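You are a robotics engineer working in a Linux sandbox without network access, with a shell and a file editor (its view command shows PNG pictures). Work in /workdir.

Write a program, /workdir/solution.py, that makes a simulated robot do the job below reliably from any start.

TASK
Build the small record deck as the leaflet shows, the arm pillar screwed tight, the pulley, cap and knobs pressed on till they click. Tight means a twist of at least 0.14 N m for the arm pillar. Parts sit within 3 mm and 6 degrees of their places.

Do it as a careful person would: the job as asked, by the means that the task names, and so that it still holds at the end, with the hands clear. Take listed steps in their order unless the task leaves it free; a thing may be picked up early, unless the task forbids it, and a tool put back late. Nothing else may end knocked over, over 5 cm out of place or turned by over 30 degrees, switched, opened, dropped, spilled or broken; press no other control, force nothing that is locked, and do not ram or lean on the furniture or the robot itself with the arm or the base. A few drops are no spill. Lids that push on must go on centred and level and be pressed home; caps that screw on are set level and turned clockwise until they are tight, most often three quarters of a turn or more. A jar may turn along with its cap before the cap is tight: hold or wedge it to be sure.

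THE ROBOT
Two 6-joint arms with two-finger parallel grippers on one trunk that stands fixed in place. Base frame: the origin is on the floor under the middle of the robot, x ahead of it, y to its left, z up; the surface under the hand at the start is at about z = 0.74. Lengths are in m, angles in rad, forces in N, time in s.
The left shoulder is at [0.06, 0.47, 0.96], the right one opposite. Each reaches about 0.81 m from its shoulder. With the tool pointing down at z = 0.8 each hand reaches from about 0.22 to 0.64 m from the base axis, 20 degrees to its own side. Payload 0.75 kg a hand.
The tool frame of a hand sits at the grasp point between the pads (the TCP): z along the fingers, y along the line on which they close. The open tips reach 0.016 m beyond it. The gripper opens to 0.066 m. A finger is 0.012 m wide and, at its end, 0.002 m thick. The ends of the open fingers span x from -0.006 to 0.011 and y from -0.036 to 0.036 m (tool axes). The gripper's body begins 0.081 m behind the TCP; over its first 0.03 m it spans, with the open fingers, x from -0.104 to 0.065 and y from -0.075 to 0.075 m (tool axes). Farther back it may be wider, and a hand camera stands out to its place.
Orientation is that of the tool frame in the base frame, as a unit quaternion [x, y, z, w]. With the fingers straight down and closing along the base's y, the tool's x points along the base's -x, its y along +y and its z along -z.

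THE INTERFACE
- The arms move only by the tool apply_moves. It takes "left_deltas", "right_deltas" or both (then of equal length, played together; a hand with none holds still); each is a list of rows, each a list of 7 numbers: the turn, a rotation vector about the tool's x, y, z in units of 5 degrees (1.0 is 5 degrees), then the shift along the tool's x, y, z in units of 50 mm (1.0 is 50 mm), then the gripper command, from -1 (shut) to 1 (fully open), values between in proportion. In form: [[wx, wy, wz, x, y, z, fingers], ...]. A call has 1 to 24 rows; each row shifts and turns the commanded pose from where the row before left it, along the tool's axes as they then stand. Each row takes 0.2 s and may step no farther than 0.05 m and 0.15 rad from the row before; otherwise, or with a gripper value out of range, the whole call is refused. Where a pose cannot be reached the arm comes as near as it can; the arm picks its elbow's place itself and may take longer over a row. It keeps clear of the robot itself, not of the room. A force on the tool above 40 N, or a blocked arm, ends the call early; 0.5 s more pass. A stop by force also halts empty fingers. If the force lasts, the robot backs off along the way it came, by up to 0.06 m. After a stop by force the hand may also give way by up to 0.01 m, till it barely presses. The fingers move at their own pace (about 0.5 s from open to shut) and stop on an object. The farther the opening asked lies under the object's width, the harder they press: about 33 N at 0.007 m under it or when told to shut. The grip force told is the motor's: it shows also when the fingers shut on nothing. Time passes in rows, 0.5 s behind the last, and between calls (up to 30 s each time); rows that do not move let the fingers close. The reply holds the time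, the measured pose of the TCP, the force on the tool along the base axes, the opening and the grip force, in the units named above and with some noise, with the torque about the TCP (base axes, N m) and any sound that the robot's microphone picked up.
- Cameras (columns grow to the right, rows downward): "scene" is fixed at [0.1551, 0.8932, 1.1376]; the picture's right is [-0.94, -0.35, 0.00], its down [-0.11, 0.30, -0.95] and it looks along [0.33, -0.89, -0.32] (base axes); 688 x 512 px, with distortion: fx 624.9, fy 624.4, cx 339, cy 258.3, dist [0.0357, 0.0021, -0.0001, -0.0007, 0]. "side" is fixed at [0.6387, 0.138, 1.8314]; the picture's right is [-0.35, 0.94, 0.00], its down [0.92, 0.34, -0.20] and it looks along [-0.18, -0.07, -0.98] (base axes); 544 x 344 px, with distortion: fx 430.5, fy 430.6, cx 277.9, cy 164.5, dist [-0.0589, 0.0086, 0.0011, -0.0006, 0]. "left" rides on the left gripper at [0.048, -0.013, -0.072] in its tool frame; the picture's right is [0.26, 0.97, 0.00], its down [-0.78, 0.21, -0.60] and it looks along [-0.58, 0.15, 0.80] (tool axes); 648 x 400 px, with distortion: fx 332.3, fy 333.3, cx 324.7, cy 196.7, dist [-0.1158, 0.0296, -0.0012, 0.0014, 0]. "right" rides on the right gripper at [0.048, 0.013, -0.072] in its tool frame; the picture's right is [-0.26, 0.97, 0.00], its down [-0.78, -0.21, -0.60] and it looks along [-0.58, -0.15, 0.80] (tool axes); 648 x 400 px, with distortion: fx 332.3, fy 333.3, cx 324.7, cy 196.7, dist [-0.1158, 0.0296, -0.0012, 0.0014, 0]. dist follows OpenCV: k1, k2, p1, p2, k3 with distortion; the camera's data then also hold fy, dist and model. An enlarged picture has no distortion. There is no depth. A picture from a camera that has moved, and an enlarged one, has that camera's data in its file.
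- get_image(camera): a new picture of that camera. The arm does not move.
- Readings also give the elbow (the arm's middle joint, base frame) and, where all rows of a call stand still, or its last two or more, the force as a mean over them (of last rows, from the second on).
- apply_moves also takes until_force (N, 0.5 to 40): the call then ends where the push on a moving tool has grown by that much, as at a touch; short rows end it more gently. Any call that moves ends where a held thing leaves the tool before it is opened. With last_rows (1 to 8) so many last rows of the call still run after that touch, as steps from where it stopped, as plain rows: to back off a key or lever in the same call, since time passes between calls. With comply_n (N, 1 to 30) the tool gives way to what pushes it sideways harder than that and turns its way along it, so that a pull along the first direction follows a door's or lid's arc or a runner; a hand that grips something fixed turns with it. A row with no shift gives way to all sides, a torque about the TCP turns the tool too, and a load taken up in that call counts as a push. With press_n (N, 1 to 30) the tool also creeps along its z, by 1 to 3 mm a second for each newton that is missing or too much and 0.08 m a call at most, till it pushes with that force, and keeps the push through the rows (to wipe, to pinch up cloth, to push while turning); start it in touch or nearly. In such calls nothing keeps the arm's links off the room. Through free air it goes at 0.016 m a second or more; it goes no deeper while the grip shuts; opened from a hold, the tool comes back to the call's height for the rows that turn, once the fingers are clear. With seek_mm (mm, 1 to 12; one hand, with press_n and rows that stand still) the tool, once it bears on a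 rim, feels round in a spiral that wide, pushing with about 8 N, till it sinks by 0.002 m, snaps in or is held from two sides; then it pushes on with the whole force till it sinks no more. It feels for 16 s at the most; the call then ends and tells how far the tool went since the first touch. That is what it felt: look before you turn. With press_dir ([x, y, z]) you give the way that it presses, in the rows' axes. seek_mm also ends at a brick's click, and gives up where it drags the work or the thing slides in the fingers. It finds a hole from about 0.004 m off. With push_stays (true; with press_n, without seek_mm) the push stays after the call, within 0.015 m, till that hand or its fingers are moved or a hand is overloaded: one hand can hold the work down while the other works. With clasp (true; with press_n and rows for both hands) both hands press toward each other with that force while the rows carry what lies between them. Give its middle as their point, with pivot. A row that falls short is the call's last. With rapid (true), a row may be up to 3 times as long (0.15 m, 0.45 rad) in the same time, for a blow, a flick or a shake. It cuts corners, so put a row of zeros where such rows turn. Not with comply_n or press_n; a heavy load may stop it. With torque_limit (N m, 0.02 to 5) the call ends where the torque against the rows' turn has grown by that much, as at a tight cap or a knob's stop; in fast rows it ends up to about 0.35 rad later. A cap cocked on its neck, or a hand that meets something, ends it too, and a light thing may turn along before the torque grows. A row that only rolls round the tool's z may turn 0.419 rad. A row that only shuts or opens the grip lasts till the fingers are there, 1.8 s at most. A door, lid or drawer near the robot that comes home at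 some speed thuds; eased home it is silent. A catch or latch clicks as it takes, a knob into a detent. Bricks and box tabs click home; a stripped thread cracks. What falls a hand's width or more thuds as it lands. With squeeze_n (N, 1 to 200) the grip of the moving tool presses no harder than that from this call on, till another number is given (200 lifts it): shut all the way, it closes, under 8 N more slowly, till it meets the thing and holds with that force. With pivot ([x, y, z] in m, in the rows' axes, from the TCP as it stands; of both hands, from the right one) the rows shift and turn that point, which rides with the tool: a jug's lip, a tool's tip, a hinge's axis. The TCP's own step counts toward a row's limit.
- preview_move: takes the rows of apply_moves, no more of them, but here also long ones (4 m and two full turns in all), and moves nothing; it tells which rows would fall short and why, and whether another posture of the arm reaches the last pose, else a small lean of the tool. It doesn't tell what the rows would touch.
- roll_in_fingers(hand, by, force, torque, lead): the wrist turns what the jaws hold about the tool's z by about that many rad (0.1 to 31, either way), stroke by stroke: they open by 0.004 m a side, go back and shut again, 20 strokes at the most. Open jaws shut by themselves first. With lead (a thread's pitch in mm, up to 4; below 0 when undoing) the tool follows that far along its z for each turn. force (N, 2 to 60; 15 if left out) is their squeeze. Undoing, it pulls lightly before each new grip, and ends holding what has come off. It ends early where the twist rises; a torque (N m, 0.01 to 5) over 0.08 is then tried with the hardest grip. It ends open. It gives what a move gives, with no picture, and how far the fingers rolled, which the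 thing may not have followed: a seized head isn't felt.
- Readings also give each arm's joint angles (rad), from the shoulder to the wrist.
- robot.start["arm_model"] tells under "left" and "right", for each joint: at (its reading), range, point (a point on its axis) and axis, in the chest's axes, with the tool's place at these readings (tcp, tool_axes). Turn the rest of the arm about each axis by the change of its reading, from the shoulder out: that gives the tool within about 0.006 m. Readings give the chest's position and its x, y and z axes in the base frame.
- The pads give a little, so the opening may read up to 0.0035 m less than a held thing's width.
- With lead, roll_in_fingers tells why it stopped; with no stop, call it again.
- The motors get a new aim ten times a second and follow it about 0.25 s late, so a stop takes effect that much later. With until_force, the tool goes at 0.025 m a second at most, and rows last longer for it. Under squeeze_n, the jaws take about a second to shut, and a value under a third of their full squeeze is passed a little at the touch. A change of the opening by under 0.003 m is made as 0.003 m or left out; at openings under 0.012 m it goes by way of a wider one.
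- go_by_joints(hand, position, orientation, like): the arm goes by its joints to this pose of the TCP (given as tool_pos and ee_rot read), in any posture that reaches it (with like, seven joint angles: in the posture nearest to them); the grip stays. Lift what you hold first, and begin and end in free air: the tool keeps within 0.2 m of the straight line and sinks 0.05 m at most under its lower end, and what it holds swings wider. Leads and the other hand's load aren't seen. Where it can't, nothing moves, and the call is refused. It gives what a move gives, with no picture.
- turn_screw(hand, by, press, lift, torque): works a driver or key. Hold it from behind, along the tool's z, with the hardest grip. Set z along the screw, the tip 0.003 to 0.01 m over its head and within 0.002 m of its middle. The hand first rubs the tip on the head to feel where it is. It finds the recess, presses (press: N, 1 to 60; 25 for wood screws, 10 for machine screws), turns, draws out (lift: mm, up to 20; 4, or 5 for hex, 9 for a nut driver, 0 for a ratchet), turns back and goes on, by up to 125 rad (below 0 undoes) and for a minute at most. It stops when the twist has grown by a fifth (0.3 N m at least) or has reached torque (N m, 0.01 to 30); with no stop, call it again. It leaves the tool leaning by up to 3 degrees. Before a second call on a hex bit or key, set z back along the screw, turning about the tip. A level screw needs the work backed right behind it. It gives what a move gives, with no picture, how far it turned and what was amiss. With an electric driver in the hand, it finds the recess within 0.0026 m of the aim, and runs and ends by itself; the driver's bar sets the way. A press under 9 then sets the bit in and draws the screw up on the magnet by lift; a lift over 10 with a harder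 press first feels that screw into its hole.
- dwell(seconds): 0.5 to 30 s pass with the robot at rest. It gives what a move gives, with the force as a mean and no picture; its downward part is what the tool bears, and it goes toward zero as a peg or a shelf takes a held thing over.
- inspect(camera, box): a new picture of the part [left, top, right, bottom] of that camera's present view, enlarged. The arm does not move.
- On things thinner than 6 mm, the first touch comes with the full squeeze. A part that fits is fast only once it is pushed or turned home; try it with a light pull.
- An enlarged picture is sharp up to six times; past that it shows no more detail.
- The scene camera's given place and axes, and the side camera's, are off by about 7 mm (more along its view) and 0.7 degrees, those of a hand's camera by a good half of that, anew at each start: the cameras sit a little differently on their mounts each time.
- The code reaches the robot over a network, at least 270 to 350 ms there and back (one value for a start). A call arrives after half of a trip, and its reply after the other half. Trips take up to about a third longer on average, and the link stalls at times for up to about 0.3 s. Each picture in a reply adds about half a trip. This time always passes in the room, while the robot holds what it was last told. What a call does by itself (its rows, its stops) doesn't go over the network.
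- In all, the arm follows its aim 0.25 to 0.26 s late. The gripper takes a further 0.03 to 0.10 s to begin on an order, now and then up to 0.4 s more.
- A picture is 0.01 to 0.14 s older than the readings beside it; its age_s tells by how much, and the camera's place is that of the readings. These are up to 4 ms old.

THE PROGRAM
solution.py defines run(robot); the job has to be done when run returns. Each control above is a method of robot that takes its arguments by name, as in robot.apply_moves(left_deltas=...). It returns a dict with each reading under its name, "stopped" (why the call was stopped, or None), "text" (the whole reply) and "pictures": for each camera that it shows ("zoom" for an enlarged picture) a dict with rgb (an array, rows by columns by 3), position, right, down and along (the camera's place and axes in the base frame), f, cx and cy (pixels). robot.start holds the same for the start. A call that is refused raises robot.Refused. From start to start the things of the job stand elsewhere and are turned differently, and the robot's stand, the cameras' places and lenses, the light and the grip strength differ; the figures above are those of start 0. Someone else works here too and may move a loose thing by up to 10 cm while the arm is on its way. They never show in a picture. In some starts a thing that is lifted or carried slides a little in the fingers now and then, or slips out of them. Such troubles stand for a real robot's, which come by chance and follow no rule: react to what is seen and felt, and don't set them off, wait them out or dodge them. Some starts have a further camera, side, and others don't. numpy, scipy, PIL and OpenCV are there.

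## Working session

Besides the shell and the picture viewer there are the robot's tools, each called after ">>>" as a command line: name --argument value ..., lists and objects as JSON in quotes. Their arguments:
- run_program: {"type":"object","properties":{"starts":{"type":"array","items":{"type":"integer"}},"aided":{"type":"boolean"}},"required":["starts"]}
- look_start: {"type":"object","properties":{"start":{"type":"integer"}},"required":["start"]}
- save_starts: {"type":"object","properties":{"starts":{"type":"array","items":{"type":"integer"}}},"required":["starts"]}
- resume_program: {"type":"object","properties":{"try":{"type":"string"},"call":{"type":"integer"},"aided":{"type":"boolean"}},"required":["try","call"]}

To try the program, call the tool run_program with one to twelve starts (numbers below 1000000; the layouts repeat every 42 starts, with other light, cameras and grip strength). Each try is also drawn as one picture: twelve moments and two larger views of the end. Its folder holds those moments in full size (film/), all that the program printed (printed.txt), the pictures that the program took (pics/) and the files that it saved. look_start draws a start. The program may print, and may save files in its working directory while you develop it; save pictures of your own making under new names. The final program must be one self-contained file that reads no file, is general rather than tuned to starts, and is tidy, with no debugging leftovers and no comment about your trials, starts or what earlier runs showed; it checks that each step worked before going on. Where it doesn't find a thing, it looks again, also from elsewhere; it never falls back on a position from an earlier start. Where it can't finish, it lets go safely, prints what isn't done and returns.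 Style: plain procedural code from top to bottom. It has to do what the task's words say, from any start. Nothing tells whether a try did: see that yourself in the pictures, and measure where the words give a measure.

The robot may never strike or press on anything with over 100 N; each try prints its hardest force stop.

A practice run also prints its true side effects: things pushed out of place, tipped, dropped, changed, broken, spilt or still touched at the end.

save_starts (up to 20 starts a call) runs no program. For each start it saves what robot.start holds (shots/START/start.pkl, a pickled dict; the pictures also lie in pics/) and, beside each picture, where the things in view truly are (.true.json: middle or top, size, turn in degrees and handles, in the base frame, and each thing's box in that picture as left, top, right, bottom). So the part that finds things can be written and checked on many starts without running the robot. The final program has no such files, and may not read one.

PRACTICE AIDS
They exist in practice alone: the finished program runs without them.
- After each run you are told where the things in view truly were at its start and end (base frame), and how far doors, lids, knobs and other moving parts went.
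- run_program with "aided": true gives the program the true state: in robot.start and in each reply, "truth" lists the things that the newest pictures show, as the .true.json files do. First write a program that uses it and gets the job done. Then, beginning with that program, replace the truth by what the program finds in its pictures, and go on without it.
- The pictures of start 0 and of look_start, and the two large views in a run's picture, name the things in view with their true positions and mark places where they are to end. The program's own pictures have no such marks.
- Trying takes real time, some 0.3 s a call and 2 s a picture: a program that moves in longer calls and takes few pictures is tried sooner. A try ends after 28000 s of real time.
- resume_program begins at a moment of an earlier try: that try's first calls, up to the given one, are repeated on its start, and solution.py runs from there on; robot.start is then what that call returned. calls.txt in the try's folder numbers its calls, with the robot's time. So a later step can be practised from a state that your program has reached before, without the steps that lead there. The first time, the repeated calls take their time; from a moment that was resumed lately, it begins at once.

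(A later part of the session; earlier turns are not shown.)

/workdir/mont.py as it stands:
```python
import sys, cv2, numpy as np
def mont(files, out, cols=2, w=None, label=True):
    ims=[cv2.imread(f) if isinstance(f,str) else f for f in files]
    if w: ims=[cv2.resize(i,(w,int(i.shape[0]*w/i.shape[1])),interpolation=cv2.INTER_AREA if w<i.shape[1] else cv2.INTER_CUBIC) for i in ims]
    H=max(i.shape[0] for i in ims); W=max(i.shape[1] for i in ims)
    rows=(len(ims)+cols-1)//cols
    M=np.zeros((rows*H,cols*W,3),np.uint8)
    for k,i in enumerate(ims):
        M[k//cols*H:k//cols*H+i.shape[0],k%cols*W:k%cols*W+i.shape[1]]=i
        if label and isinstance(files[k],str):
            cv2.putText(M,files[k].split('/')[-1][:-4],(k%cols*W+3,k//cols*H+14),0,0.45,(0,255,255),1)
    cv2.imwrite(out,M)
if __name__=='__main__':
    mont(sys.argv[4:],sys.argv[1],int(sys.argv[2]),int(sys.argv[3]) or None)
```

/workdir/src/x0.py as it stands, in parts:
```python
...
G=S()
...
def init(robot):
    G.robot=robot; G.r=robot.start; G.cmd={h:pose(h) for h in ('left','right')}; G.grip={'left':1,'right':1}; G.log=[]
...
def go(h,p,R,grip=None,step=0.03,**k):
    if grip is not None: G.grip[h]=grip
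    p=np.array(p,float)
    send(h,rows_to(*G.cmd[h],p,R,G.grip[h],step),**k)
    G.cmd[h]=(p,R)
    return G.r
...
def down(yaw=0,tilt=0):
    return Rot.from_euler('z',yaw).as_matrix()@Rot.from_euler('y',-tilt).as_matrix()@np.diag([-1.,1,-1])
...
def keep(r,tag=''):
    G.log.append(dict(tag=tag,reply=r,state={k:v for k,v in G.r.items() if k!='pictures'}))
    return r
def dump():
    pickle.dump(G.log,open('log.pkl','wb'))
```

```bash
cd /workdir; cut -c1-230 runs/003_start4/printed.txt; ls runs/003_start4/pics | wc -l
```

```text
 t 2.5 cmd [ 0.45 -0.3   0.9 ] err mm [1.2 2.9 7.7] deg [ 0.63 -0.22  0.04] F [1.4, 0.9, 2.8] M [-0.11, 0.09, -0.01] q [0.412, 0.318, 0.0, 1.66, 0.01, 1.155, 0.005] gap 0.066 None
t: 2.5
left_tool_pos: [0.3223, 0.1483, 1.0652]
left_ee_rot: [0.0, 1.0, 0.004, -0.004]
left_ft_force: [-1.5, 1.7, -2.1]
left_moment: [-0.07, -0.08, -0.01]
left_finger_gap: 0.066
left_grip_force: 0.0
left_joint angles: [0.887, 0.201, 0.0, 1.295, 0.0, 1.658, 0.885]
left_elbow: [0.1349, 0.3781, 1.242]
right_tool_pos: [0.4512, -0.2971, 0.9077]
right_ee_rot: [-0.199, 0.98, 0.005, 0.003]
right_ft_force: [1.4, 0.9, 2.8]
right_moment: [-0.11, 0.09, -0.01]
right_finger_gap: 0.066
right_grip_force: 0.0
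right_joint angles: [0.412, 0.318, 0.0, 1.66, 0.01, 1.155, 0.005]
right_elbow: [0.1979, -0.4099, 1.226]
right joints allow a turn about the tool's z of: [2.967, -2.967]
chest position: [0.0001, 0.0, 0.9601]
chest axes: [[1.0, 0.0, 0.0], [0.0, 1.0, 0.0], [0.0, 0.0, 1.0]] dict_keys([]) 1.3246254920959473
still t 3.5 cmd [ 0.45 -0.3   0.9 ] err mm [1.5 2.1 6.8] deg [ 0.63 -0.22  0.04] F [0.4, 1.0, 1.4] M [-0.13, 0.14, -0.06] q [0.41, 0.319, 0.0, 1.66, 0.01, 1.154, 0.003] gap 0.066 None
still t 4.5 cmd [ 0.45 -0.3   0.9 ] err mm [1.3 2.  6.5] deg [ 0.63 -0.22  0.04] F [0.7, 1.1, 1.9] M [-0.06, 0.08, 0.01] q [0.41, 0.319, 0.0, 1.662, 0.01, 1.152, 0.003] gap 0.066 None
ax0 t 5.5 cmd [ 0.451 -0.3    0.9  ] err mm [0.3 1.8 6.1] deg [ 0.72 -0.09  0.04] F [-0.2, 0.4, 1.3] M [-0.08, 0.06, 0.02] q [0.41, 0.321, 0.0, 1.662, 0.01, 1.152, 0.002] gap 0.066 None
ax0 t 6.6 cmd [ 0.452 -0.3    0.9  ] err mm [-0.5  1.5  5.7] deg [ 0.72 -0.09  0.04] F [-2.2, -1.6, 1.8] M [-0.06, 0.05, -0.02] q [0.408, 0.321, 0.0, 1.662, 0.01, 1.152, 0.002] gap 0.066 None
ax0 t 7.6 cmd [ 0.453 -0.3    0.9  ] err mm [-1.7  1.6  5. ] deg [ 0.72 -0.09  0.04] F [-3.4, -1.3, 1.6] M [-0.05, -0.01, -0.03] q [0.408, 0.323, 0.0, 1.662, 0.01, 1.152, 0.002] gap 0.066 None
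ax0 t 8.6 cmd [ 0.454 -0.3    0.9  ] err mm [-2.7  1.4  3.2] deg [0.54 0.23 0.04] F [-5.4, -1.8, -0.1] M [-0.02, -0.07, 0.02] q [0.408, 0.328, 0.0, 1.662, 0.01, 1.152, 0.002] gap 0.066 None
ax0 t 9.6 cmd [ 0.455 -0.3    0.9  ] err mm [-3.4  1.4  3.3] deg [0.56 0.11 0.15] F [-5.2, -2.0, -0.5] M [-0.05, -0.02, 0.04] q [0.408, 0.328, 0.0, 1.66, 0.01, 1.152, 0.002] gap 0.066 None
ax0 t 10.7 cmd [ 0.456 -0.3    0.9  ] err mm [-3.6  1.1  3.3] deg [0.56 0.11 0.15] F [-5.5, -2.6, -0.8] M [-0.01, -0.14, 0.03] q [0.407, 0.33, 0.0, 1.658, 0.01, 1.152, 0.0] gap 0.066 None
ax0 t 11.7 cmd [ 0.457 -0.3    0.9  ] err mm [-2.7  1.7  3.5] deg [0.58 0.   0.04] F [-5.7, -2.2, 0.1] M [0.06, -0.15, 0.01] q [0.407, 0.335, 0.0, 1.651, 0.01, 1.154, 0.0] gap 0.066 None
ax0 t 12.7 cmd [ 0.458 -0.3    0.9  ] err mm [-2.8  1.5  3.1] deg [0.58 0.   0.04] F [-6.4, -2.7, -0.7] M [0.02, -0.18, 0.0] q [0.405, 0.337, 0.0, 1.646, 0.01, 1.155, -0.002] gap 0.066 None
ax0 t 13.8 cmd [ 0.457 -0.3    0.9  ] err mm [-1.6  1.5  3.2] deg [0.58 0.   0.04] F [-3.0, -1.0, -1.3] M [0.0, -0.14, -0.04] q [0.405, 0.339, 0.0, 1.646, 0.01, 1.155, -0.002] gap 0.066 None
ax0 t 14.8 cmd [ 0.456 -0.3    0.9  ] err mm [-0.5  1.5  3.1] deg [0.58 0.   0.04] F [-2.4, -0.5, 0.5] M [0.01, -0.06, 0.0] q [0.405, 0.339, 0.0, 1.646, 0.01, 1.155, -0.002] gap 0.066 None
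ax0 t 15.8 cmd [ 0.455 -0.3    0.9  ] err mm [0.5 1.4 3.1] deg [ 0.7   0.02 -0.07] F [1.1, 0.5, 0.9] M [-0.02, 0.04, 0.0] q [0.403, 0.339, 0.0, 1.646, 0.01, 1.155, -0.002] gap 0.066 None
ax0 t 16.8 cmd [ 0.454 -0.3    0.9  ] err mm [1.1 1.2 2.6] deg [ 0.56  0.11 -0.07] F [2.2, 0.8, 1.5] M [-0.07, 0.07, 0.0] q [0.403, 0.339, 0.0, 1.648, 0.01, 1.155, -0.002] gap 0.066 None
ax0 t 17.9 cmd [ 0.453 -0.3    0.9  ] err mm [0.  0.1 0.3] deg [0.36 0.54 0.04] F [3.2, 2.0, 1.0] M [-0.1, 0.14, 0.04] q [0.403, 0.339, 0.0, 1.656, 0.01, 1.154, -0.002] gap 0.066 None
ax0 t 18.9 cmd [ 0.452 -0.3    0.9  ] err mm [0.8 0.1 0.1] deg [0.36 0.54 0.04] F [3.9, 0.4, 0.5] M [-0.05, 0.1, 0.03] q [0.403, 0.339, 0.0, 1.656, 0.01, 1.152, -0.002] gap 0.066 None
ax0 t 19.9 cmd [ 0.451 -0.3    0.9  ] err mm [ 0.6 -0.1 -0.8] deg [0.34 0.65 0.04] F [3.2, 0.5, 1.6] M [-0.07, 0.13, 0.0] q [0.405, 0.339, 0.0, 1.66, 0.01, 1.152, -0.002] gap 0.066 None
ax0 t 21.0 cmd [ 0.45 -0.3   0.9 ] err mm [ 0.4 -0.6 -2.2] deg [0.29 0.88 0.04] F [4.4, 2.2, 1.1] M [-0.09, 0.15, -0.01] q [0.405, 0.339, 0.0, 1.665, 0.01, 1.15, -0.002] gap 0.066 None
ax1 t 22.0 cmd [ 0.45  -0.299  0.9  ] err mm [-0.1 -0.1 -2.3] deg [0.31 0.76 0.04] F [4.4, 1.7, 0.6] M [-0.09, 0.12, 0.03] q [0.408, 0.339, 0.0, 1.667, 0.012, 1.15, 0.0] gap 0.066 None
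ax1 t 23.1 cmd [ 0.45  -0.298  0.9  ] err mm [-0.7 -0.4 -2.5] deg [0.31 0.76 0.15] F [2.0, 0.4, 0.0] M [-0.1, 0.12, 0.04] q [0.41, 0.337, 0.0, 1.667, 0.012, 1.15, 0.002] gap 0.066 None
ax1 t 24.1 cmd [ 0.45  -0.297  0.9  ] err mm [-0.8 -1.3 -2.5] deg [0.31 0.76 0.15] F [1.2, 1.2, 0.2] M [-0.04, 0.12, 0.04] q [0.41, 0.337, 0.0, 1.667, 0.012, 1.15, 0.002] gap 0.066 None
ax1 t 25.1 cmd [ 0.45  -0.296  0.9  ] err mm [-1.2 -0.8 -2.1] deg [0.31 0.76 0.15] F [0.5, 0.1, -0.1] M [-0.02, 0.05, 0.03] q [0.414, 0.337, 0.0, 1.667, 0.012, 1.148, 0.005] gap 0.066 None
ax1 t 26.2 cmd [ 0.45  -0.295  0.9  ] err mm [-1.5 -1.3 -2. ] deg [0.31 0.76 0.15] F [-1.5, -1.3, -0.8] M [0.0, 0.02, 0.03] q [0.415, 0.337, 0.0, 1.667, 0.012, 1.148, 0.007] gap 0.066 None
ax1 t 27.2 cmd [ 0.45  -0.294  0.9  ] err mm [-1.6 -1.1 -1.9] deg [0.31 0.76 0.15] F [-2.3, -1.2, 0.3] M [-0.04, -0.02, 0.04] q [0.419, 0.337, 0.0, 1.665, 0.012, 1.148, 0.01] gap 0.066 None
ax1 t 28.2 cmd [ 0.45  -0.293  0.9  ] err mm [-1.6 -1.7 -1.8] deg [0.34 0.65 0.15] F [-1.6, -1.3, -1.5] M [0.01, -0.03, 0.02] q [0.419, 0.337, 0.0, 1.665, 0.012, 1.148, 0.01] gap 0.066 None
ax1 t 29.3 cmd [ 0.45  -0.292  0.9  ] err mm [-2.3 -0.9 -1.7] deg [0.34 0.65 0.15] F [-2.9, -1.7, -0.2] M [-0.05, 0.03, -0.01] q [0.424, 0.337, 0.0, 1.665, 0.012, 1.148, 0.016] gap 0.066 None
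ax1 t 30.3 cmd [ 0.45  -0.293  0.9  ] err mm [-2.2  0.3 -1.6] deg [0.34 0.65 0.15] F [-1.3, -0.6, -0.4] M [-0.07, 0.01, 0.0] q [0.424, 0.337, 0.0, 1.663, 0.012, 1.148, 0.016] gap 0.066 None
ax1 t 31.4 cmd [ 0.45  -0.294  0.9  ] err mm [-2.   1.3 -1.5] deg [0.36 0.54 0.15] F [-1.6, 0.2, -0.1] M [-0.03, 0.03, -0.03] q [0.424, 0.337, 0.0, 1.663, 0.012, 1.148, 0.016] gap 0.066 None
ax1 t 32.5 cmd [ 0.45  -0.295  0.9  ] err mm [-1.9  2.2 -1.4] deg [0.36 0.54 0.15] F [-0.2, 0.8, -0.1] M [-0.02, 0.01, -0.02] q [0.422, 0.337, 0.0, 1.663, 0.012, 1.148, 0.016] gap 0.066 None
ax1 t 33.5 cmd [ 0.45  -0.296  0.9  ] err mm [-1.6  2.4 -1.4] deg [0.36 0.54 0.04] F [1.4, 0.4, 0.6] M [-0.04, 0.04, -0.03] q [0.422, 0.337, 0.0, 1.663, 0.012, 1.148, 0.014] gap 0.066 None
ax1 t 34.5 cmd [ 0.45  -0.297  0.9  ] err mm [-1.1  2.4 -1.6] deg [0.36 0.54 0.04] F [1.8, 1.0, 0.0] M [-0.06, 0.07, -0.02] q [0.419, 0.337, 0.0, 1.663, 0.012, 1.148, 0.01] gap 0.066 None
ax1 t 35.5 cmd [ 0.45  -0.298  0.9  ] err mm [-0.5  2.1 -1.3] deg [0.36 0.54 0.04] F [4.0, 2.4, 0.5] M [-0.04, 0.08, -0.01] q [0.415, 0.337, 0.0, 1.663, 0.012, 1.148, 0.009] gap 0.066 None
ax1 t 36.5 cmd [ 0.45  -0.299  0.9  ] err mm [-1.2  2.2 -2.5] deg [0.31 0.76 0.04] F [5.2, 2.6, 0.4] M [-0.11, 0.13, -0.03] q [0.414, 0.337, 0.0, 1.667, 0.012, 1.148, 0.007] gap 0.066 None
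ax1 t 37.7 cmd [ 0.45 -0.3   0.9 ] err mm [-1.3  2.4 -2.3] deg [0.31 0.76 0.04] F [3.0, 2.3, 0.0] M [-0.09, 0.14, -0.02] q [0.412, 0.337, 0.0, 1.669, 0.012, 1.148, 0.005] gap 0.066 None
ax2 t 38.7 cmd [ 0.45  -0.3    0.901] err mm [-1.   1.6 -3.3] deg [0.31 0.76 0.04] F [2.4, 0.8, 0.2] M [-0.02, -0.01, -0.02] q [0.41, 0.337, 0.0, 1.669, 0.012, 1.148, 0.003] gap 0.066 None
ax2 t 39.8 cmd [ 0.45  -0.3    0.902] err mm [-1.1  1.5 -4.3] deg [0.31 0.76 0.04] F [1.5, 1.3, -1.9] M [0.0, -0.08, 0.02] q [0.41, 0.337, 0.0, 1.669, 0.012, 1.148, 0.003] gap 0.066 None
ax2 t 40.9 cmd [ 0.45  -0.3    0.903] err mm [-1.3  1.4 -5.2] deg [0.29 0.88 0.04] F [-0.5, 0.2, -1.7] M [0.06, -0.17, 0.0] q [0.41, 0.337, 0.0, 1.669, 0.012, 1.148, 0.003] gap 0.066 None
ax2 t 41.9 cmd [ 0.45  -0.3    0.904] err mm [-1.7  1.2 -6.2] deg [0.27 0.99 0.04] F [0.2, 0.5, -1.6] M [0.06, -0.18, 0.03] q [0.41, 0.335, 0.0, 1.669, 0.012, 1.152, 0.003] gap 0.066 None
ax2 t 43.0 cmd [ 0.45  -0.3    0.905] err mm [-2.2  0.6 -6.9] deg [0.11 1.19 0.04] F [-1.8, 0.3, -2.8] M [0.07, -0.18, 0.02] q [0.41, 0.335, 0.0, 1.669, 0.012, 1.157, 0.003] gap 0.066 None
ax2 t 44.0 cmd [ 0.45  -0.3    0.906] err mm [-2.1  0.6 -7.6] deg [0.11 1.19 0.04] F [0.0, -0.3, -1.3] M [0.09, -0.15, 0.02] q [0.408, 0.335, 0.0, 1.669, 0.012, 1.157, 0.003] gap 0.066 None
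ax2 t 45.0 cmd [ 0.45  -0.3    0.907] err mm [-2.5  0.2 -8.1] deg [0.09 1.3  0.04] F [-1.8, -1.5, -2.9] M [0.05, -0.16, -0.02] q [0.408, 0.335, 0.0, 1.667, 0.012, 1.162, 0.003] gap 0.066 None
ax2 t 46.0 cmd [ 0.45  -0.3    0.908] err mm [-2.5  0.2 -8.7] deg [0.09 1.3  0.04] F [0.3, -0.8, -3.3] M [0.06, -0.21, 0.0] q [0.408, 0.335, 0.0, 1.665, 0.012, 1.162, 0.003] gap 0.066 None
ax2 t 47.0 cmd [ 0.45  -0.3    0.907] err mm [-2.2  0.3 -7.4] deg [0.09 1.3  0.04] F [-1.0, -0.3, -2.9] M [0.07, -0.15, 0.01] q [0.408, 0.335, 0.0, 1.665, 0.012, 1.164, 0.003] gap 0.066 None
ax2 t 48.1 cmd [ 0.45  -0.3    0.906] err mm [-2.   0.3 -6. ] deg [0.11 1.19 0.04] F [-0.7, 0.0, -2.1] M [0.03, -0.1, 0.02] q [0.408, 0.333, 0.0, 1.663, 0.012, 1.164, 0.003] gap 0.066 None
ax2 t 49.2 cmd [ 0.45  -0.3    0.905] err mm [-2.   0.6 -5.1] deg [0.11 1.19 0.04] F [3.5, 2.3, 0.6] M [-0.12, 0.18, 0.0] q [0.408, 0.333, 0.0, 1.663, 0.012, 1.164, 0.003] gap 0.066 None
ax2 t 50.2 cmd [ 0.45  -0.3    0.904] err mm [-1.7  0.7 -4.1] deg [0.24 1.1  0.04] F [3.4, 1.5, -0.7] M [-0.09, 0.16, -0.01] q [0.408, 0.333, 0.0, 1.663, 0.012, 1.161, 0.003] gap 0.066 None
ax2 t 51.2 cmd [ 0.45  -0.3    0.903] err mm [-1.4  0.8 -2.8] deg [0.27 0.99 0.04] F [3.3, 1.1, 0.4] M [-0.09, 0.16, -0.02] q [0.408, 0.333, 0.0, 1.665, 0.012, 1.159, 0.003] gap 0.066 None
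ax2 t 52.3 cmd [ 0.45  -0.3    0.902] err mm [-1.1  1.  -1.9] deg [0.29 0.88 0.04] F [2.7, 0.9, 0.5] M [-0.04, 0.16, 0.01] q [0.408, 0.333, 0.0, 1.665, 0.012, 1.157, 0.003] gap 0.066 None
ax2 t 53.4 cmd [ 0.45  -0.3    0.901] err mm [-0.5  1.2 -1. ] deg [ 0.34  0.65 -0.07] F [3.1, 1.1, 1.0] M [-0.08, 0.13, 0.0] q [0.408, 0.333, 0.0, 1.665, 0.012, 1.154, 0.003] gap 0.066 None
ax2 t 54.4 cmd [ 0.45 -0.3   0.9 ] err mm [-0.7  1.1 -0.2] deg [ 0.34  0.65 -0.07] F [3.8, 2.1, 0.0] M [-0.07, 0.17, -0.01] q [0.408, 0.333, 0.0, 1.667, 0.012, 1.152, 0.003] gap 0.066 None
35.017404556274414
 t 56.0 cmd [ 0.55 -0.3   0.9 ] err mm [-3.1  1.8  1. ] deg [0.67 0.14 0.04] F [-7.3, -2.7, -1.3] M [0.03, -0.11, -0.01] q [0.333, 0.627, 0.0, 1.171, 0.012, 1.344, -0.07] gap 0.066 None
dwell t 57.9 cmd [ 0.55 -0.3   0.9 ] err mm [-1.7  1.7  1.4] deg [0.67 0.14 0.04] F [-8.0, -3.3, -1.2] M [0.05, -0.16, -0.02] q [0.333, 0.632, 0.0, 1.162, 0.012, 1.349, -0.07] gap 0.066 None
 t 59.6 cmd [ 0.58 -0.22  0.85] err mm [0.  2.2 1.4] deg [0.65 0.25 0.15] F [-11.3, -5.4, -0.7] M [0.09, -0.11, 0.0] q [0.447, 0.958, 0.0, 0.719, 0.012, 1.464, 0.042] gap 0.066 None
dwell t 61.5 cmd [ 0.58 -0.22  0.85] err mm [0.5 2.8 1.7] deg [0.65 0.25 0.15] F [-10.2, -5.4, -0.6] M [0.09, -0.14, -0.01] q [0.449, 0.962, 0.0, 0.712, 0.012, 1.468, 0.044] gap 0.066 None
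 t 63.7 cmd [ 0.4  -0.2   0.85] err mm [-1.4 -0.5 -8. ] deg [-0.52  1.41  0.04] F [5.4, 4.6, -0.6] M [-0.09, 0.11, -0.04] q [0.668, 0.454, 0.0, 1.686, 0.01, 1.028, 0.26] gap 0.066 None
dwell t 65.5 cmd [ 0.4  -0.2   0.85] err mm [-2.3 -0.6 -7.7] deg [-0.52  1.41  0.04] F [5.8, 3.7, -1.1] M [-0.07, 0.16, -0.02] q [0.67, 0.45, 0.0, 1.691, 0.01, 1.025, 0.262] gap 0.066 None
 t 67.8 cmd [ 0.35 -0.4   0.85] err mm [-1.5  4.7 -2.8] deg [0.47 1.15 0.26] F [5.2, 0.9, -0.7] M [-0.08, 0.11, 0.07] q [0.246, 0.084, 0.0, 2.25, 0.017, 0.827, -0.171] gap 0.066 None
dwell t 69.6 cmd [ 0.35 -0.4   0.85] err mm [-2.1  3.7 -2.8] deg [0.49 1.03 0.15] F [5.2, 1.6, -1.7] M [-0.07, 0.12, 0.0] q [0.243, 0.08, 0.0, 2.253, 0.017, 0.826, -0.173] gap 0.066 None
 t 70.8 cmd [ 0.35 -0.4   0.9 ] err mm [-4.8  2.4 -7. ] deg [0.54 1.39 0.04] F [0.0, 0.2, -3.3] M [0.06, -0.13, -0.03] q [0.237, -0.03, 0.0, 2.199, 0.017, 0.995, -0.175] gap 0.066 None
dwell t 72.6 cmd [ 0.35 -0.4   0.9 ] err mm [-4.5  2.3 -6. ] deg [0.54 1.39 0.04] F [0.3, 0.0, -3.2] M [0.08, -0.16, 0.01] q [0.237, -0.031, 0.0, 2.196, 0.017, 0.998, -0.175] gap 0.066 None
46.762295961380005
taken dict_keys(['stopped', 'text', 'taken', 'truth', 'pictures']) 47.4536612033844
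{'stopped': None, 'text': 'right hand would fall short: row 1 (row 1: the arm is stretched; short by 0.11 m and 0.0 rad; no clear posture reaches the last pose from here)', 'right hand would fall short': 'row 1 (row 1: the arm is 
10
```

```bash
cd /workdir; cat > src/kin0.py <<'EOF'
SHOULDER={'left':np.array([0.06,0.47,0.96]),'right':np.array([0.06,-0.47,0.96])}
def rx(a): c,s=np.cos(a),np.sin(a); return np.array([[1,0,0],[0,c,-s],[0,s,c]])
def ry(a): c,s=np.cos(a),np.sin(a); return np.array([[c,0,s],[0,1,0],[-s,0,c]])
def rz(a): c,s=np.cos(a),np.sin(a); return np.array([[c,-s,0],[s,c,0],[0,0,1]])
SG={'left':np.array([-1,1,1,-1,1,-1.]),'right':np.ones(6)}
TOOL=np.array([[0,0,1.],[0,1,0],[-1,0,0]])
L1=np.array([0.05955,0,0.3]); L2=0.3; L3=0.2
def fk(h,q):
    q=q*SG[h]
    R=rz(q[0])@ry(q[1]); p=SHOULDER[h]+R@L1
    R=R@ry(q[2]-np.pi/2); p=p+R[:,0]*L2
    R=R@rx(q[3])@ry(q[4])@rx(q[5])
    return p+R[:,0]*L3,R@TOOL
def q6(r,h): return np.array(r[h+'_joint angles'])[[0,1,3,4,5,6]]
EOF
python3 - <<'EOF'
exec(open('src/x0.py').read()); exec(open('src/kin0.py').read())
for s in range(0,20,3):
    st=pickle.load(open(f'shots/{s}/start.pkl','rb'))
    for h in ('left','right'):
        m=st['arm_model'][h]; q=np.array(m['at'])[[0,1,3,4,5,6]]
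        p,R=fk(h,q); P=np.array(m['point'])
        print(h,q,(p-[0,0,0.96]-m['tcp'])*1000,(p-st[h+'_tool_pos'])*1000,np.degrees(Rot.from_matrix(R@np.array(m['tool_axes'])).as_rotvec()),np.linalg.norm(P[3]-P[1]),np.linalg.norm(P[5]-P[3]),np.linalg.norm(m['tcp']-P[5]))
EOF
```

```text
left [0.9116 0.3238 1.2741 0.0007 1.5582 0.9093] [-0.0708 -0.0229 -0.3251] [-0.1708 -0.0229 -0.5251] [ 0.0005  0.0541 -0.0516] 0.30588112069887546 0.299967164869757 0.19972022932091785
right [0.9058 0.292  1.2886 0.0003 1.5741 0.905 ] [-0.0947 -0.0099 -0.155 ] [ 0.0053 -0.0099 -0.255 ] [0.0129 0.0435 0.0472] 0.3057942118484259 0.3000227158066536 0.19981641574205056
left [0.9137 0.3344 1.2298 0.     1.591  0.9116] [-0.1113  0.0379 -0.2574] [-0.0113 -0.0621 -0.0574] [ 0.004   0.0478 -0.0479] 0.30582174546621105 0.30001523294659554 0.1997174504143291
right [0.8926 0.2257 1.3092 0.0012 1.6158 0.8891] [-0.0914 -0.0418 -0.2386] [-0.0914 -0.0418 -0.3386] [0.0063 0.0377 0.0422] 0.30588447165555827 0.2999527629477681 0.19970721068604408
left [0.9673 0.5927 0.883  0.0002 1.6837 0.966 ] [-0.1042 -0.0156 -0.3098] [-0.1042  0.0844 -0.2098] [ 0.0027  0.0432 -0.042 ] 0.305834808352483 0.3000155162654092 0.1997300928753602
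right [0.8695 0.0825 1.4451 0.0019 1.6261 0.8683] [-0.0395  0.0167 -0.2857] [ 0.1605  0.3167 -0.2857] [0.0069 0.0429 0.0436] 0.30590487083405515 0.29987749165284144 0.19971452125471495
left [0.9142 0.344  1.3753 0.001  1.4357 0.9114] [-0.1123 -0.0487 -0.2349] [-0.0123  0.1513 -0.4349] [-0.0061  0.0426 -0.0451] 0.30580637665032423 0.2999892831419149 0.19971725013127936
right [0.7062 0.1225 1.4858 0.     1.5451 0.7023] [-0.043  -0.0568 -0.2671] [ 0.157   0.0432 -0.3671] [-0.0047  0.0514  0.0394] 0.3058537232076798 0.3000403472868274 0.19981286244884233
left [ 0.7575  0.3295  1.3942 -0.0002  1.432   0.7547] [-0.1275 -0.0685 -0.28  ] [-0.1275  0.0315 -0.28  ] [-0.0047  0.0415 -0.0493] 0.30586691550411266 0.2999655646903491 0.19971905267149653
right [0.91   0.315  1.2737 0.0009 1.5657 0.9095] [-0.1315 -0.0273 -0.1902] [-0.2315  0.1727 -0.2902] [0.0029 0.0467 0.0548] 0.30587103491504386 0.29999368326683146 0.19981543984387196
left [ 0.9399  0.4554  1.099  -0.0007  1.5999  0.9374] [-0.0651  0.0092 -0.2205] [ 0.0349  0.0092 -0.3205] [-0.0065  0.0439 -0.0498] 0.30581806683059126 0.29996409785172623 0.19971527232537825
right [ 0.8748  0.1354  1.2395 -0.0021  1.7788  0.8737] [-0.0694 -0.0557 -0.2997] [-0.0694  0.0443 -0.1997] [0.001  0.0442 0.0445] 0.3058497016509907 0.30000648326327883 0.19971464643335504
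left [0.9161 0.3447 1.235  0.0005 1.5759 0.9147] [-0.0644  0.0131 -0.2183] [-0.1644  0.1131 -0.0183] [-0.0032  0.0472 -0.0507] 0.3058523499991458 0.2999098697942434 0.1998182674331854
right [ 0.7699  0.3744  1.3289 -0.0009  1.4525  0.7685] [-0.0273  0.0277 -0.2581] [-0.0273  0.0277 -0.2581] [0.0033 0.0432 0.0427] 0.3058148622941665 0.2999990166650551 0.19972007911073938
```

```bash
cd /workdir; sed -i 's/L3=0.2$/L3=0.1998/' src/kin0.py; cat >> src/kin0.py <<'EOF'
def ik(h,p,R):
    w=p-R[:,2]*L3-SHOULDER[h]
    q0=np.arctan2(w[1],w[0]); r=np.hypot(w[0],w[1]); d=np.hypot(r,w[2]); a=np.linalg.norm(L1)
    if d>a+L2-1e-4: return None
    el=np.arctan2(w[2],r)+np.arccos((a*a+d*d-L2*L2)/(2*a*d))
    q1=np.arctan2(L1[2],L1[0])-el
    fo=np.arctan2(w[2]-a*np.sin(el),r-a*np.cos(el))
    q2=-fo-q1+np.pi/2
    M=(rz(q0)@ry(-fo)).T@R@TOOL.T
    q4=np.arccos(np.clip(M[0,0],-1,1)); q3=np.arctan2(M[1,0],-M[2,0]); q5=np.arctan2(M[0,1],M[0,2])
    return np.array([q0,q1,q2,q3,q4,q5])*SG[h]
CAMP={'left':np.array([0.048,-0.013,-0.072]),'right':np.array([0.048,0.013,-0.072])}
CAMA={'left':np.array([-0.58,0.15,0.8]),'right':np.array([-0.58,-0.15,0.8])}
def look_pose(h,target,dist,yaw,tilt):
    R=down(yaw,tilt); a=np.array([0,0,0.01])-CAMP[h]; a/=np.linalg.norm(a)
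    return np.array(target)-R@(CAMP[h]+a*dist),R
def heading(h,p): return np.arctan2(p[1]-SHOULDER[h][1],p[0]-SHOULDER[h][0])
def project(c,X):
    d=np.atleast_2d(X)-c['position']; z=d@c['along']; x=d@c['right']/z; y=d@c['down']/z
    k=c.get('dist',np.zeros(5)); r2=x*x+y*y; f=1+k[0]*r2+k[1]*r2*r2
    return np.c_[c['f']*(x*f+2*k[2]*x*y+k[3]*(r2+2*x*x))+c['cx'],c.get('fy',c['f'])*(y*f+k[2]*(r2+2*y*y)+2*k[3]*x*y)+c['cy']]
EOF
cat src/x0.py src/kin0.py > solution.py; cat >> solution.py <<'EOF'
def run(robot):
    init(robot); T={}
    for t in G.r['truth']: T.setdefault(t['name'],t)
    def snap(h,name,c,dist,dyaw,tilt,half=110):
        c=np.array(c); p,R=look_pose(h,c,dist,heading(h,c)+dyaw,tilt)
        q=ik(h,p,R)
        if q is None or q[2]<0.45: print('skip',name); return
        hi=lambda p: np.array([p[0],p[1],max(p[2],0.86)])
        if G.cmd[h][0][2]<0.86: go(h,hi(G.cmd[h][0]),G.cmd[h][1])
        go(h,hi(p),R); go(h,p,R)
        print(name,'qc',q,'err',q6(G.r,h)-q)
        r=keep(robot.get_image(camera=h),name); u=project(r['pictures'][h],c)[0]
        keep(robot.inspect(camera=h,box=[int(u[0]-half),int(u[1]-half*.617),int(u[0]+half),int(u[1]+half*.617)]),name)
    h='right'
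    for n in ('counterweight','headshell','deck knob','pivot cap','arm rest','arm pillar','record weight'):
        c=T[n]['centre']
        snap(h,n,c,0.18,0,0.5)
        if n in('counterweight','headshell','arm rest'):
            snap(h,n,c,0.18,-1.2,0.5); snap(h,n,c,0.18,1.2,0.5); snap(h,n,c,0.18,2.6,0.5)
    c=np.array(T['tone arm']['centre'])
    for dx in (-0.06,0.05):
        snap(h,'tone arm',c+[dx,0,0],0.16,0,0); snap(h,'tone arm',c+[dx,0,0],0.18,1.1,0.55)
    c=np.array(T['deck plinth']['centre'])
    for d in ([0.055,-0.108,0.015],[-0.02,-0.108,0.01],[-0.08,-0.055,0.015],[0.01,0.025,0.01]):
        snap(h,'plinth',c+d,0.16,0,0.45)
    go(h,[0.35,-0.35,0.95],down(0.4))
    h='left'
    for d in ([0.05,0.063,0.015],[0.022,0.073,0.015]):
        snap(h,'plinth',c+d,0.18,0,0.5)
    for n in ('motor pulley','idler wheel','platter spindle','deck platter'):
        snap(h,n,T[n]['centre'],0.19,0,0.5,110 if n!='deck platter' else 170)
    dump()
EOF
```

```text
(no output)
```

>>> run_program --starts '[4]' --aided true

```text
start 4: the program ran to its end; ended at 189 s after 149 calls; force stops 0; side effects: none; picture: runs/004_start4/film.png
truly, at the start (base frame, m): deck plinth middle [0.518, -0.048, 0.776], turned -91.0 degrees; idler wheel middle [0.406, 0.253, 0.756], turned 3.0 degrees; platter spindle middle [0.404, 0.323, 0.785], turned -160.0 degrees; deck platter middle [0.595, 0.273, 0.767], turned 16.0 degrees; record weight middle [0.663, -0.377, 0.758], turned -119.0 degrees; arm rest middle [0.48, -0.383, 0.776], turned -91.0 degrees; tone arm middle [0.565, -0.243, 0.77], turned -91.0 degrees; counterweight middle [0.374, -0.355, 0.762], turned 90.0 degrees; headshell middle [0.41, -0.256, 0.76], turned -122.0 degrees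; motor pulley middle [0.38, 0.159, 0.757], turned 51.0 degrees; arm pillar middle [0.545, -0.383, 0.774], turned -91.0 degrees; pivot cap middle [0.455, -0.343, 0.757], turned 135.0 degrees; deck knob middle [0.431, -0.212, 0.758], turned -173.0 degrees; deck knob middle [0.685, -0.316, 0.758], turned 166.0 degrees; record deck parts board middle [0.528, -0.048, 0.756], turned -91.0 degrees
truly, at the end (base frame, m): deck plinth middle [0.518, -0.048, 0.776], turned -91.0 degrees; idler wheel middle [0.406, 0.253, 0.756], turned 3.0 degrees; platter spindle middle [0.404, 0.323, 0.785], turned -160.0 degrees; deck platter middle [0.595, 0.273, 0.767], turned 16.0 degrees; record weight middle [0.663, -0.377, 0.758], turned -119.0 degrees; arm rest middle [0.48, -0.383, 0.776], turned -91.0 degrees; tone arm middle [0.565, -0.243, 0.77], turned -91.0 degrees; counterweight middle [0.374, -0.355, 0.762], turned 90.0 degrees; headshell middle [0.41, -0.256, 0.76], turned -122.0 degrees; motor pulley middle [0.38, 0.159, 0.757], turned 51.0 degrees; arm pillar middle [0.545, -0.383, 0.774], turned -91.0 degrees; pivot cap middle [0.455, -0.343, 0.757], turned 135.0 degrees; deck knob middle [0.431, -0.212, 0.758], turned -173.0 degrees; deck knob middle [0.685, -0.316, 0.758], turned 166.0 degrees; record deck parts board middle [0.528, -0.048, 0.756], turned -91.0 degrees
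0.3838] err [-0.0044 -0.075  -0.0122  0.2966  0.0668 -0.2998]
pivot cap qc [ 0.358   0.1425  2.5074 -1.9067  0.0238  1.9479] err [ 0.005  -0.0835 -0.0154  1.7287  0.0552 -1.7209]
arm rest qc [ 0.2486  0.1033  2.4479 -0.2303  0.0932  0.2682] err [ 0.0014 -0.0683 -0.0199  0.1793  0.0778 -0.1722]
arm rest qc [ 0.6153  0.4619  1.8342 -0.621   0.9672  2.0025] err [-0.0013 -0.0469 -0.0242  0.033   0.0448 -0.0455]
arm rest qc [-0.2092  0.4069  1.9342  0.6394  0.9318 -2.0369] err [ 0.0012 -0.0469 -0.0122 -0.0004  0.0542  0.0259]
arm rest qc [ 0.0334  1.0129  0.7772  0.1801  1.8186 -2.7682] err [-0.0024 -0.0179 -0.0332  0.0209  0.0494  0.0052]
arm pillar qc [ 0.213   0.2555  2.2109 -0.0973  0.1763  0.1269] err [ 0.002  -0.0615 -0.0189  0.0883  0.0697 -0.0779]
record weight qc [ 0.179   0.5666  1.7168 -0.0355  0.3586  0.0561] err [ 0.004  -0.0446 -0.0168  0.0445  0.0564 -0.0351]
tone arm qc [0.4903 0.5505 1.5435 0.     1.0475 0.0186] err [ 0.0017 -0.0465 -0.0195  0.009   0.0535 -0.0016]
tone arm qc [ 0.1008  0.5542  1.7268  0.704   0.9331 -1.9219] err [ 0.0052 -0.0442 -0.0108 -0.008   0.0409  0.0299]
tone arm qc [0.4036 0.9141 0.8628 0.     1.3647 0.0153] err [ 0.0014 -0.0261 -0.0368  0.014   0.0503 -0.0063]
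tone arm qc [ 0.0857  0.8255  1.1991  0.6161  1.1013 -1.6841] err [ 0.0033 -0.0365 -0.0071  0.0039  0.0317  0.0171]
plinth qc [ 0.5682  0.5564  1.6087 -0.0164  0.5266  0.0313] err [-0.0012 -0.0454 -0.0187  0.0184  0.0524 -0.0143]
plinth qc [ 0.644   0.4056  1.9032 -0.0256  0.383   0.0436] err [-0.003  -0.0526 -0.0152  0.0256  0.052  -0.0276]
plinth qc [ 0.7933  0.365   1.9521 -0.027   0.3747  0.0455] err [-0.0023 -0.056  -0.0131  0.01    0.0513 -0.0125]
plinth qc [ 0.7797  0.6985  1.362  -0.0127  0.6311  0.0258] err [ 0.0043 -0.0445 -0.02    0.0037  0.0529 -0.0028]
plinth qc [ 0.7528  0.7078  1.3155 -0.0185  0.6185  0.0347] err [ 0.0032 -0.0098 -0.0045 -0.0025  0.0045  0.0053]
plinth qc [ 0.7712  0.6229  1.4749 -0.0219  0.544   0.0395] err [-0.0052  0.0111 -0.0179 -0.0011  0.016  -0.0015]
motor pulley qc [ 0.8191  0.172   2.4226 -0.4515  0.0527  0.493 ] err [-0.0001 -0.018  -0.0126  0.0065  0.0153 -0.001 ]
idler wheel qc [ 0.6161  0.0942  2.5589 -1.9573  0.0289  2.0065] err [-0.0071 -0.0492 -0.0129  1.5593  0.0091 -1.5595]
platter spindle qc [ 0.4696 -0.1149  2.657  -0.3051  0.1051  0.3612] err [ 0.0014 -0.0511 -0.018   0.1721  0.0519 -0.1642]
deck platter qc [ 0.3855  0.4185  1.9312 -0.0544  0.2925  0.0808] err [ 0.0035 -0.0295 -0.0132  0.0494  0.0335 -0.0478]
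```

```bash
cd /workdir; cut -c1-230 runs/004_start4/printed.txt; P=runs/004_start4/pics; ls $P/*zoom.png | wc -l; python3 mont.py tmp/a.png 4 500 $(ls $P/*zoom.png | head -16);  python3 mont.py tmp/b.png 4 500 $(ls $P/*zoom.png | tail -n +17)
```

```text
counterweight qc [ 0.4212 -0.0621  2.785  -2.7445  0.0869  2.8074] err [-0.0162 -0.1139 -0.026   2.5525 -0.0399 -2.5664]
counterweight qc [ 0.8779  0.3031  2.1922 -0.6781  0.8556  2.2341] err [-0.0019 -0.0671 -0.0142  0.0391  0.0504 -0.0581]
counterweight qc [-0.1874  0.2547  2.2791  0.6951  0.8302 -2.2739] err [ 0.0024 -0.0597 -0.0141 -0.0201  0.0618  0.0449]
counterweight qc [ 0.1471  0.6847  1.4711  0.1604  1.4631 -2.8601] err [-0.0021 -0.0427 -0.0081  0.0106  0.0399  0.0031]
headshell qc [ 0.5966  0.1208  2.523  -1.6467  0.023   1.6887] err [-0.0046 -0.0828 -0.018   1.4757  0.063  -1.4777]
headshell qc [ 0.9788  0.4578  1.9156 -0.6495  0.9129  2.073 ] err [-0.0018 -0.0598 -0.0146  0.0285  0.0431 -0.043 ]
headshell qc [ 0.1151  0.4063  2.0126  0.6707  0.8785 -2.1112] err [-0.0001 -0.0533 -0.0086 -0.0077  0.0445  0.0272]
headshell qc [ 0.3722  0.9438  0.9695  0.1734  1.6983 -2.7957] err [-0.0002 -0.0358 -0.0165  0.0166  0.0397  0.0087]
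deck knob qc [ 0.6484  0.216   2.3722 -0.3486  0.0572  0.3838] err [-0.0044 -0.075  -0.0122  0.2966  0.0668 -0.2998]
pivot cap qc [ 0.358   0.1425  2.5074 -1.9067  0.0238  1.9479] err [ 0.005  -0.0835 -0.0154  1.7287  0.0552 -1.7209]
arm rest qc [ 0.2486  0.1033  2.4479 -0.2303  0.0932  0.2682] err [ 0.0014 -0.0683 -0.0199  0.1793  0.0778 -0.1722]
arm rest qc [ 0.6153  0.4619  1.8342 -0.621   0.9672  2.0025] err [-0.0013 -0.0469 -0.0242  0.033   0.0448 -0.0455]
arm rest qc [-0.2092  0.4069  1.9342  0.6394  0.9318 -2.0369] err [ 0.0012 -0.0469 -0.0122 -0.0004  0.0542  0.0259]
arm rest qc [ 0.0334  1.0129  0.7772  0.1801  1.8186 -2.7682] err [-0.0024 -0.0179 -0.0332  0.0209  0.0494  0.0052]
arm pillar qc [ 0.213   0.2555  2.2109 -0.0973  0.1763  0.1269] err [ 0.002  -0.0615 -0.0189  0.0883  0.0697 -0.0779]
record weight qc [ 0.179   0.5666  1.7168 -0.0355  0.3586  0.0561] err [ 0.004  -0.0446 -0.0168  0.0445  0.0564 -0.0351]
tone arm qc [0.4903 0.5505 1.5435 0.     1.0475 0.0186] err [ 0.0017 -0.0465 -0.0195  0.009   0.0535 -0.0016]
tone arm qc [ 0.1008  0.5542  1.7268  0.704   0.9331 -1.9219] err [ 0.0052 -0.0442 -0.0108 -0.008   0.0409  0.0299]
tone arm qc [0.4036 0.9141 0.8628 0.     1.3647 0.0153] err [ 0.0014 -0.0261 -0.0368  0.014   0.0503 -0.0063]
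tone arm qc [ 0.0857  0.8255  1.1991  0.6161  1.1013 -1.6841] err [ 0.0033 -0.0365 -0.0071  0.0039  0.0317  0.0171]
plinth qc [ 0.5682  0.5564  1.6087 -0.0164  0.5266  0.0313] err [-0.0012 -0.0454 -0.0187  0.0184  0.0524 -0.0143]
plinth qc [ 0.644   0.4056  1.9032 -0.0256  0.383   0.0436] err [-0.003  -0.0526 -0.0152  0.0256  0.052  -0.0276]
plinth qc [ 0.7933  0.365   1.9521 -0.027   0.3747  0.0455] err [-0.0023 -0.056  -0.0131  0.01    0.0513 -0.0125]
plinth qc [ 0.7797  0.6985  1.362  -0.0127  0.6311  0.0258] err [ 0.0043 -0.0445 -0.02    0.0037  0.0529 -0.0028]
plinth qc [ 0.7528  0.7078  1.3155 -0.0185  0.6185  0.0347] err [ 0.0032 -0.0098 -0.0045 -0.0025  0.0045  0.0053]
plinth qc [ 0.7712  0.6229  1.4749 -0.0219  0.544   0.0395] err [-0.0052  0.0111 -0.0179 -0.0011  0.016  -0.0015]
motor pulley qc [ 0.8191  0.172   2.4226 -0.4515  0.0527  0.493 ] err [-0.0001 -0.018  -0.0126  0.0065  0.0153 -0.001 ]
idler wheel qc [ 0.6161  0.0942  2.5589 -1.9573  0.0289  2.0065] err [-0.0071 -0.0492 -0.0129  1.5593  0.0091 -1.5595]
platter spindle qc [ 0.4696 -0.1149  2.657  -0.3051  0.1051  0.3612] err [ 0.0014 -0.0511 -0.018   0.1721  0.0519 -0.1642]
deck platter qc [ 0.3855  0.4185  1.9312 -0.0544  0.2925  0.0808] err [ 0.0035 -0.0295 -0.0132  0.0494  0.0335 -0.0478]
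30
```

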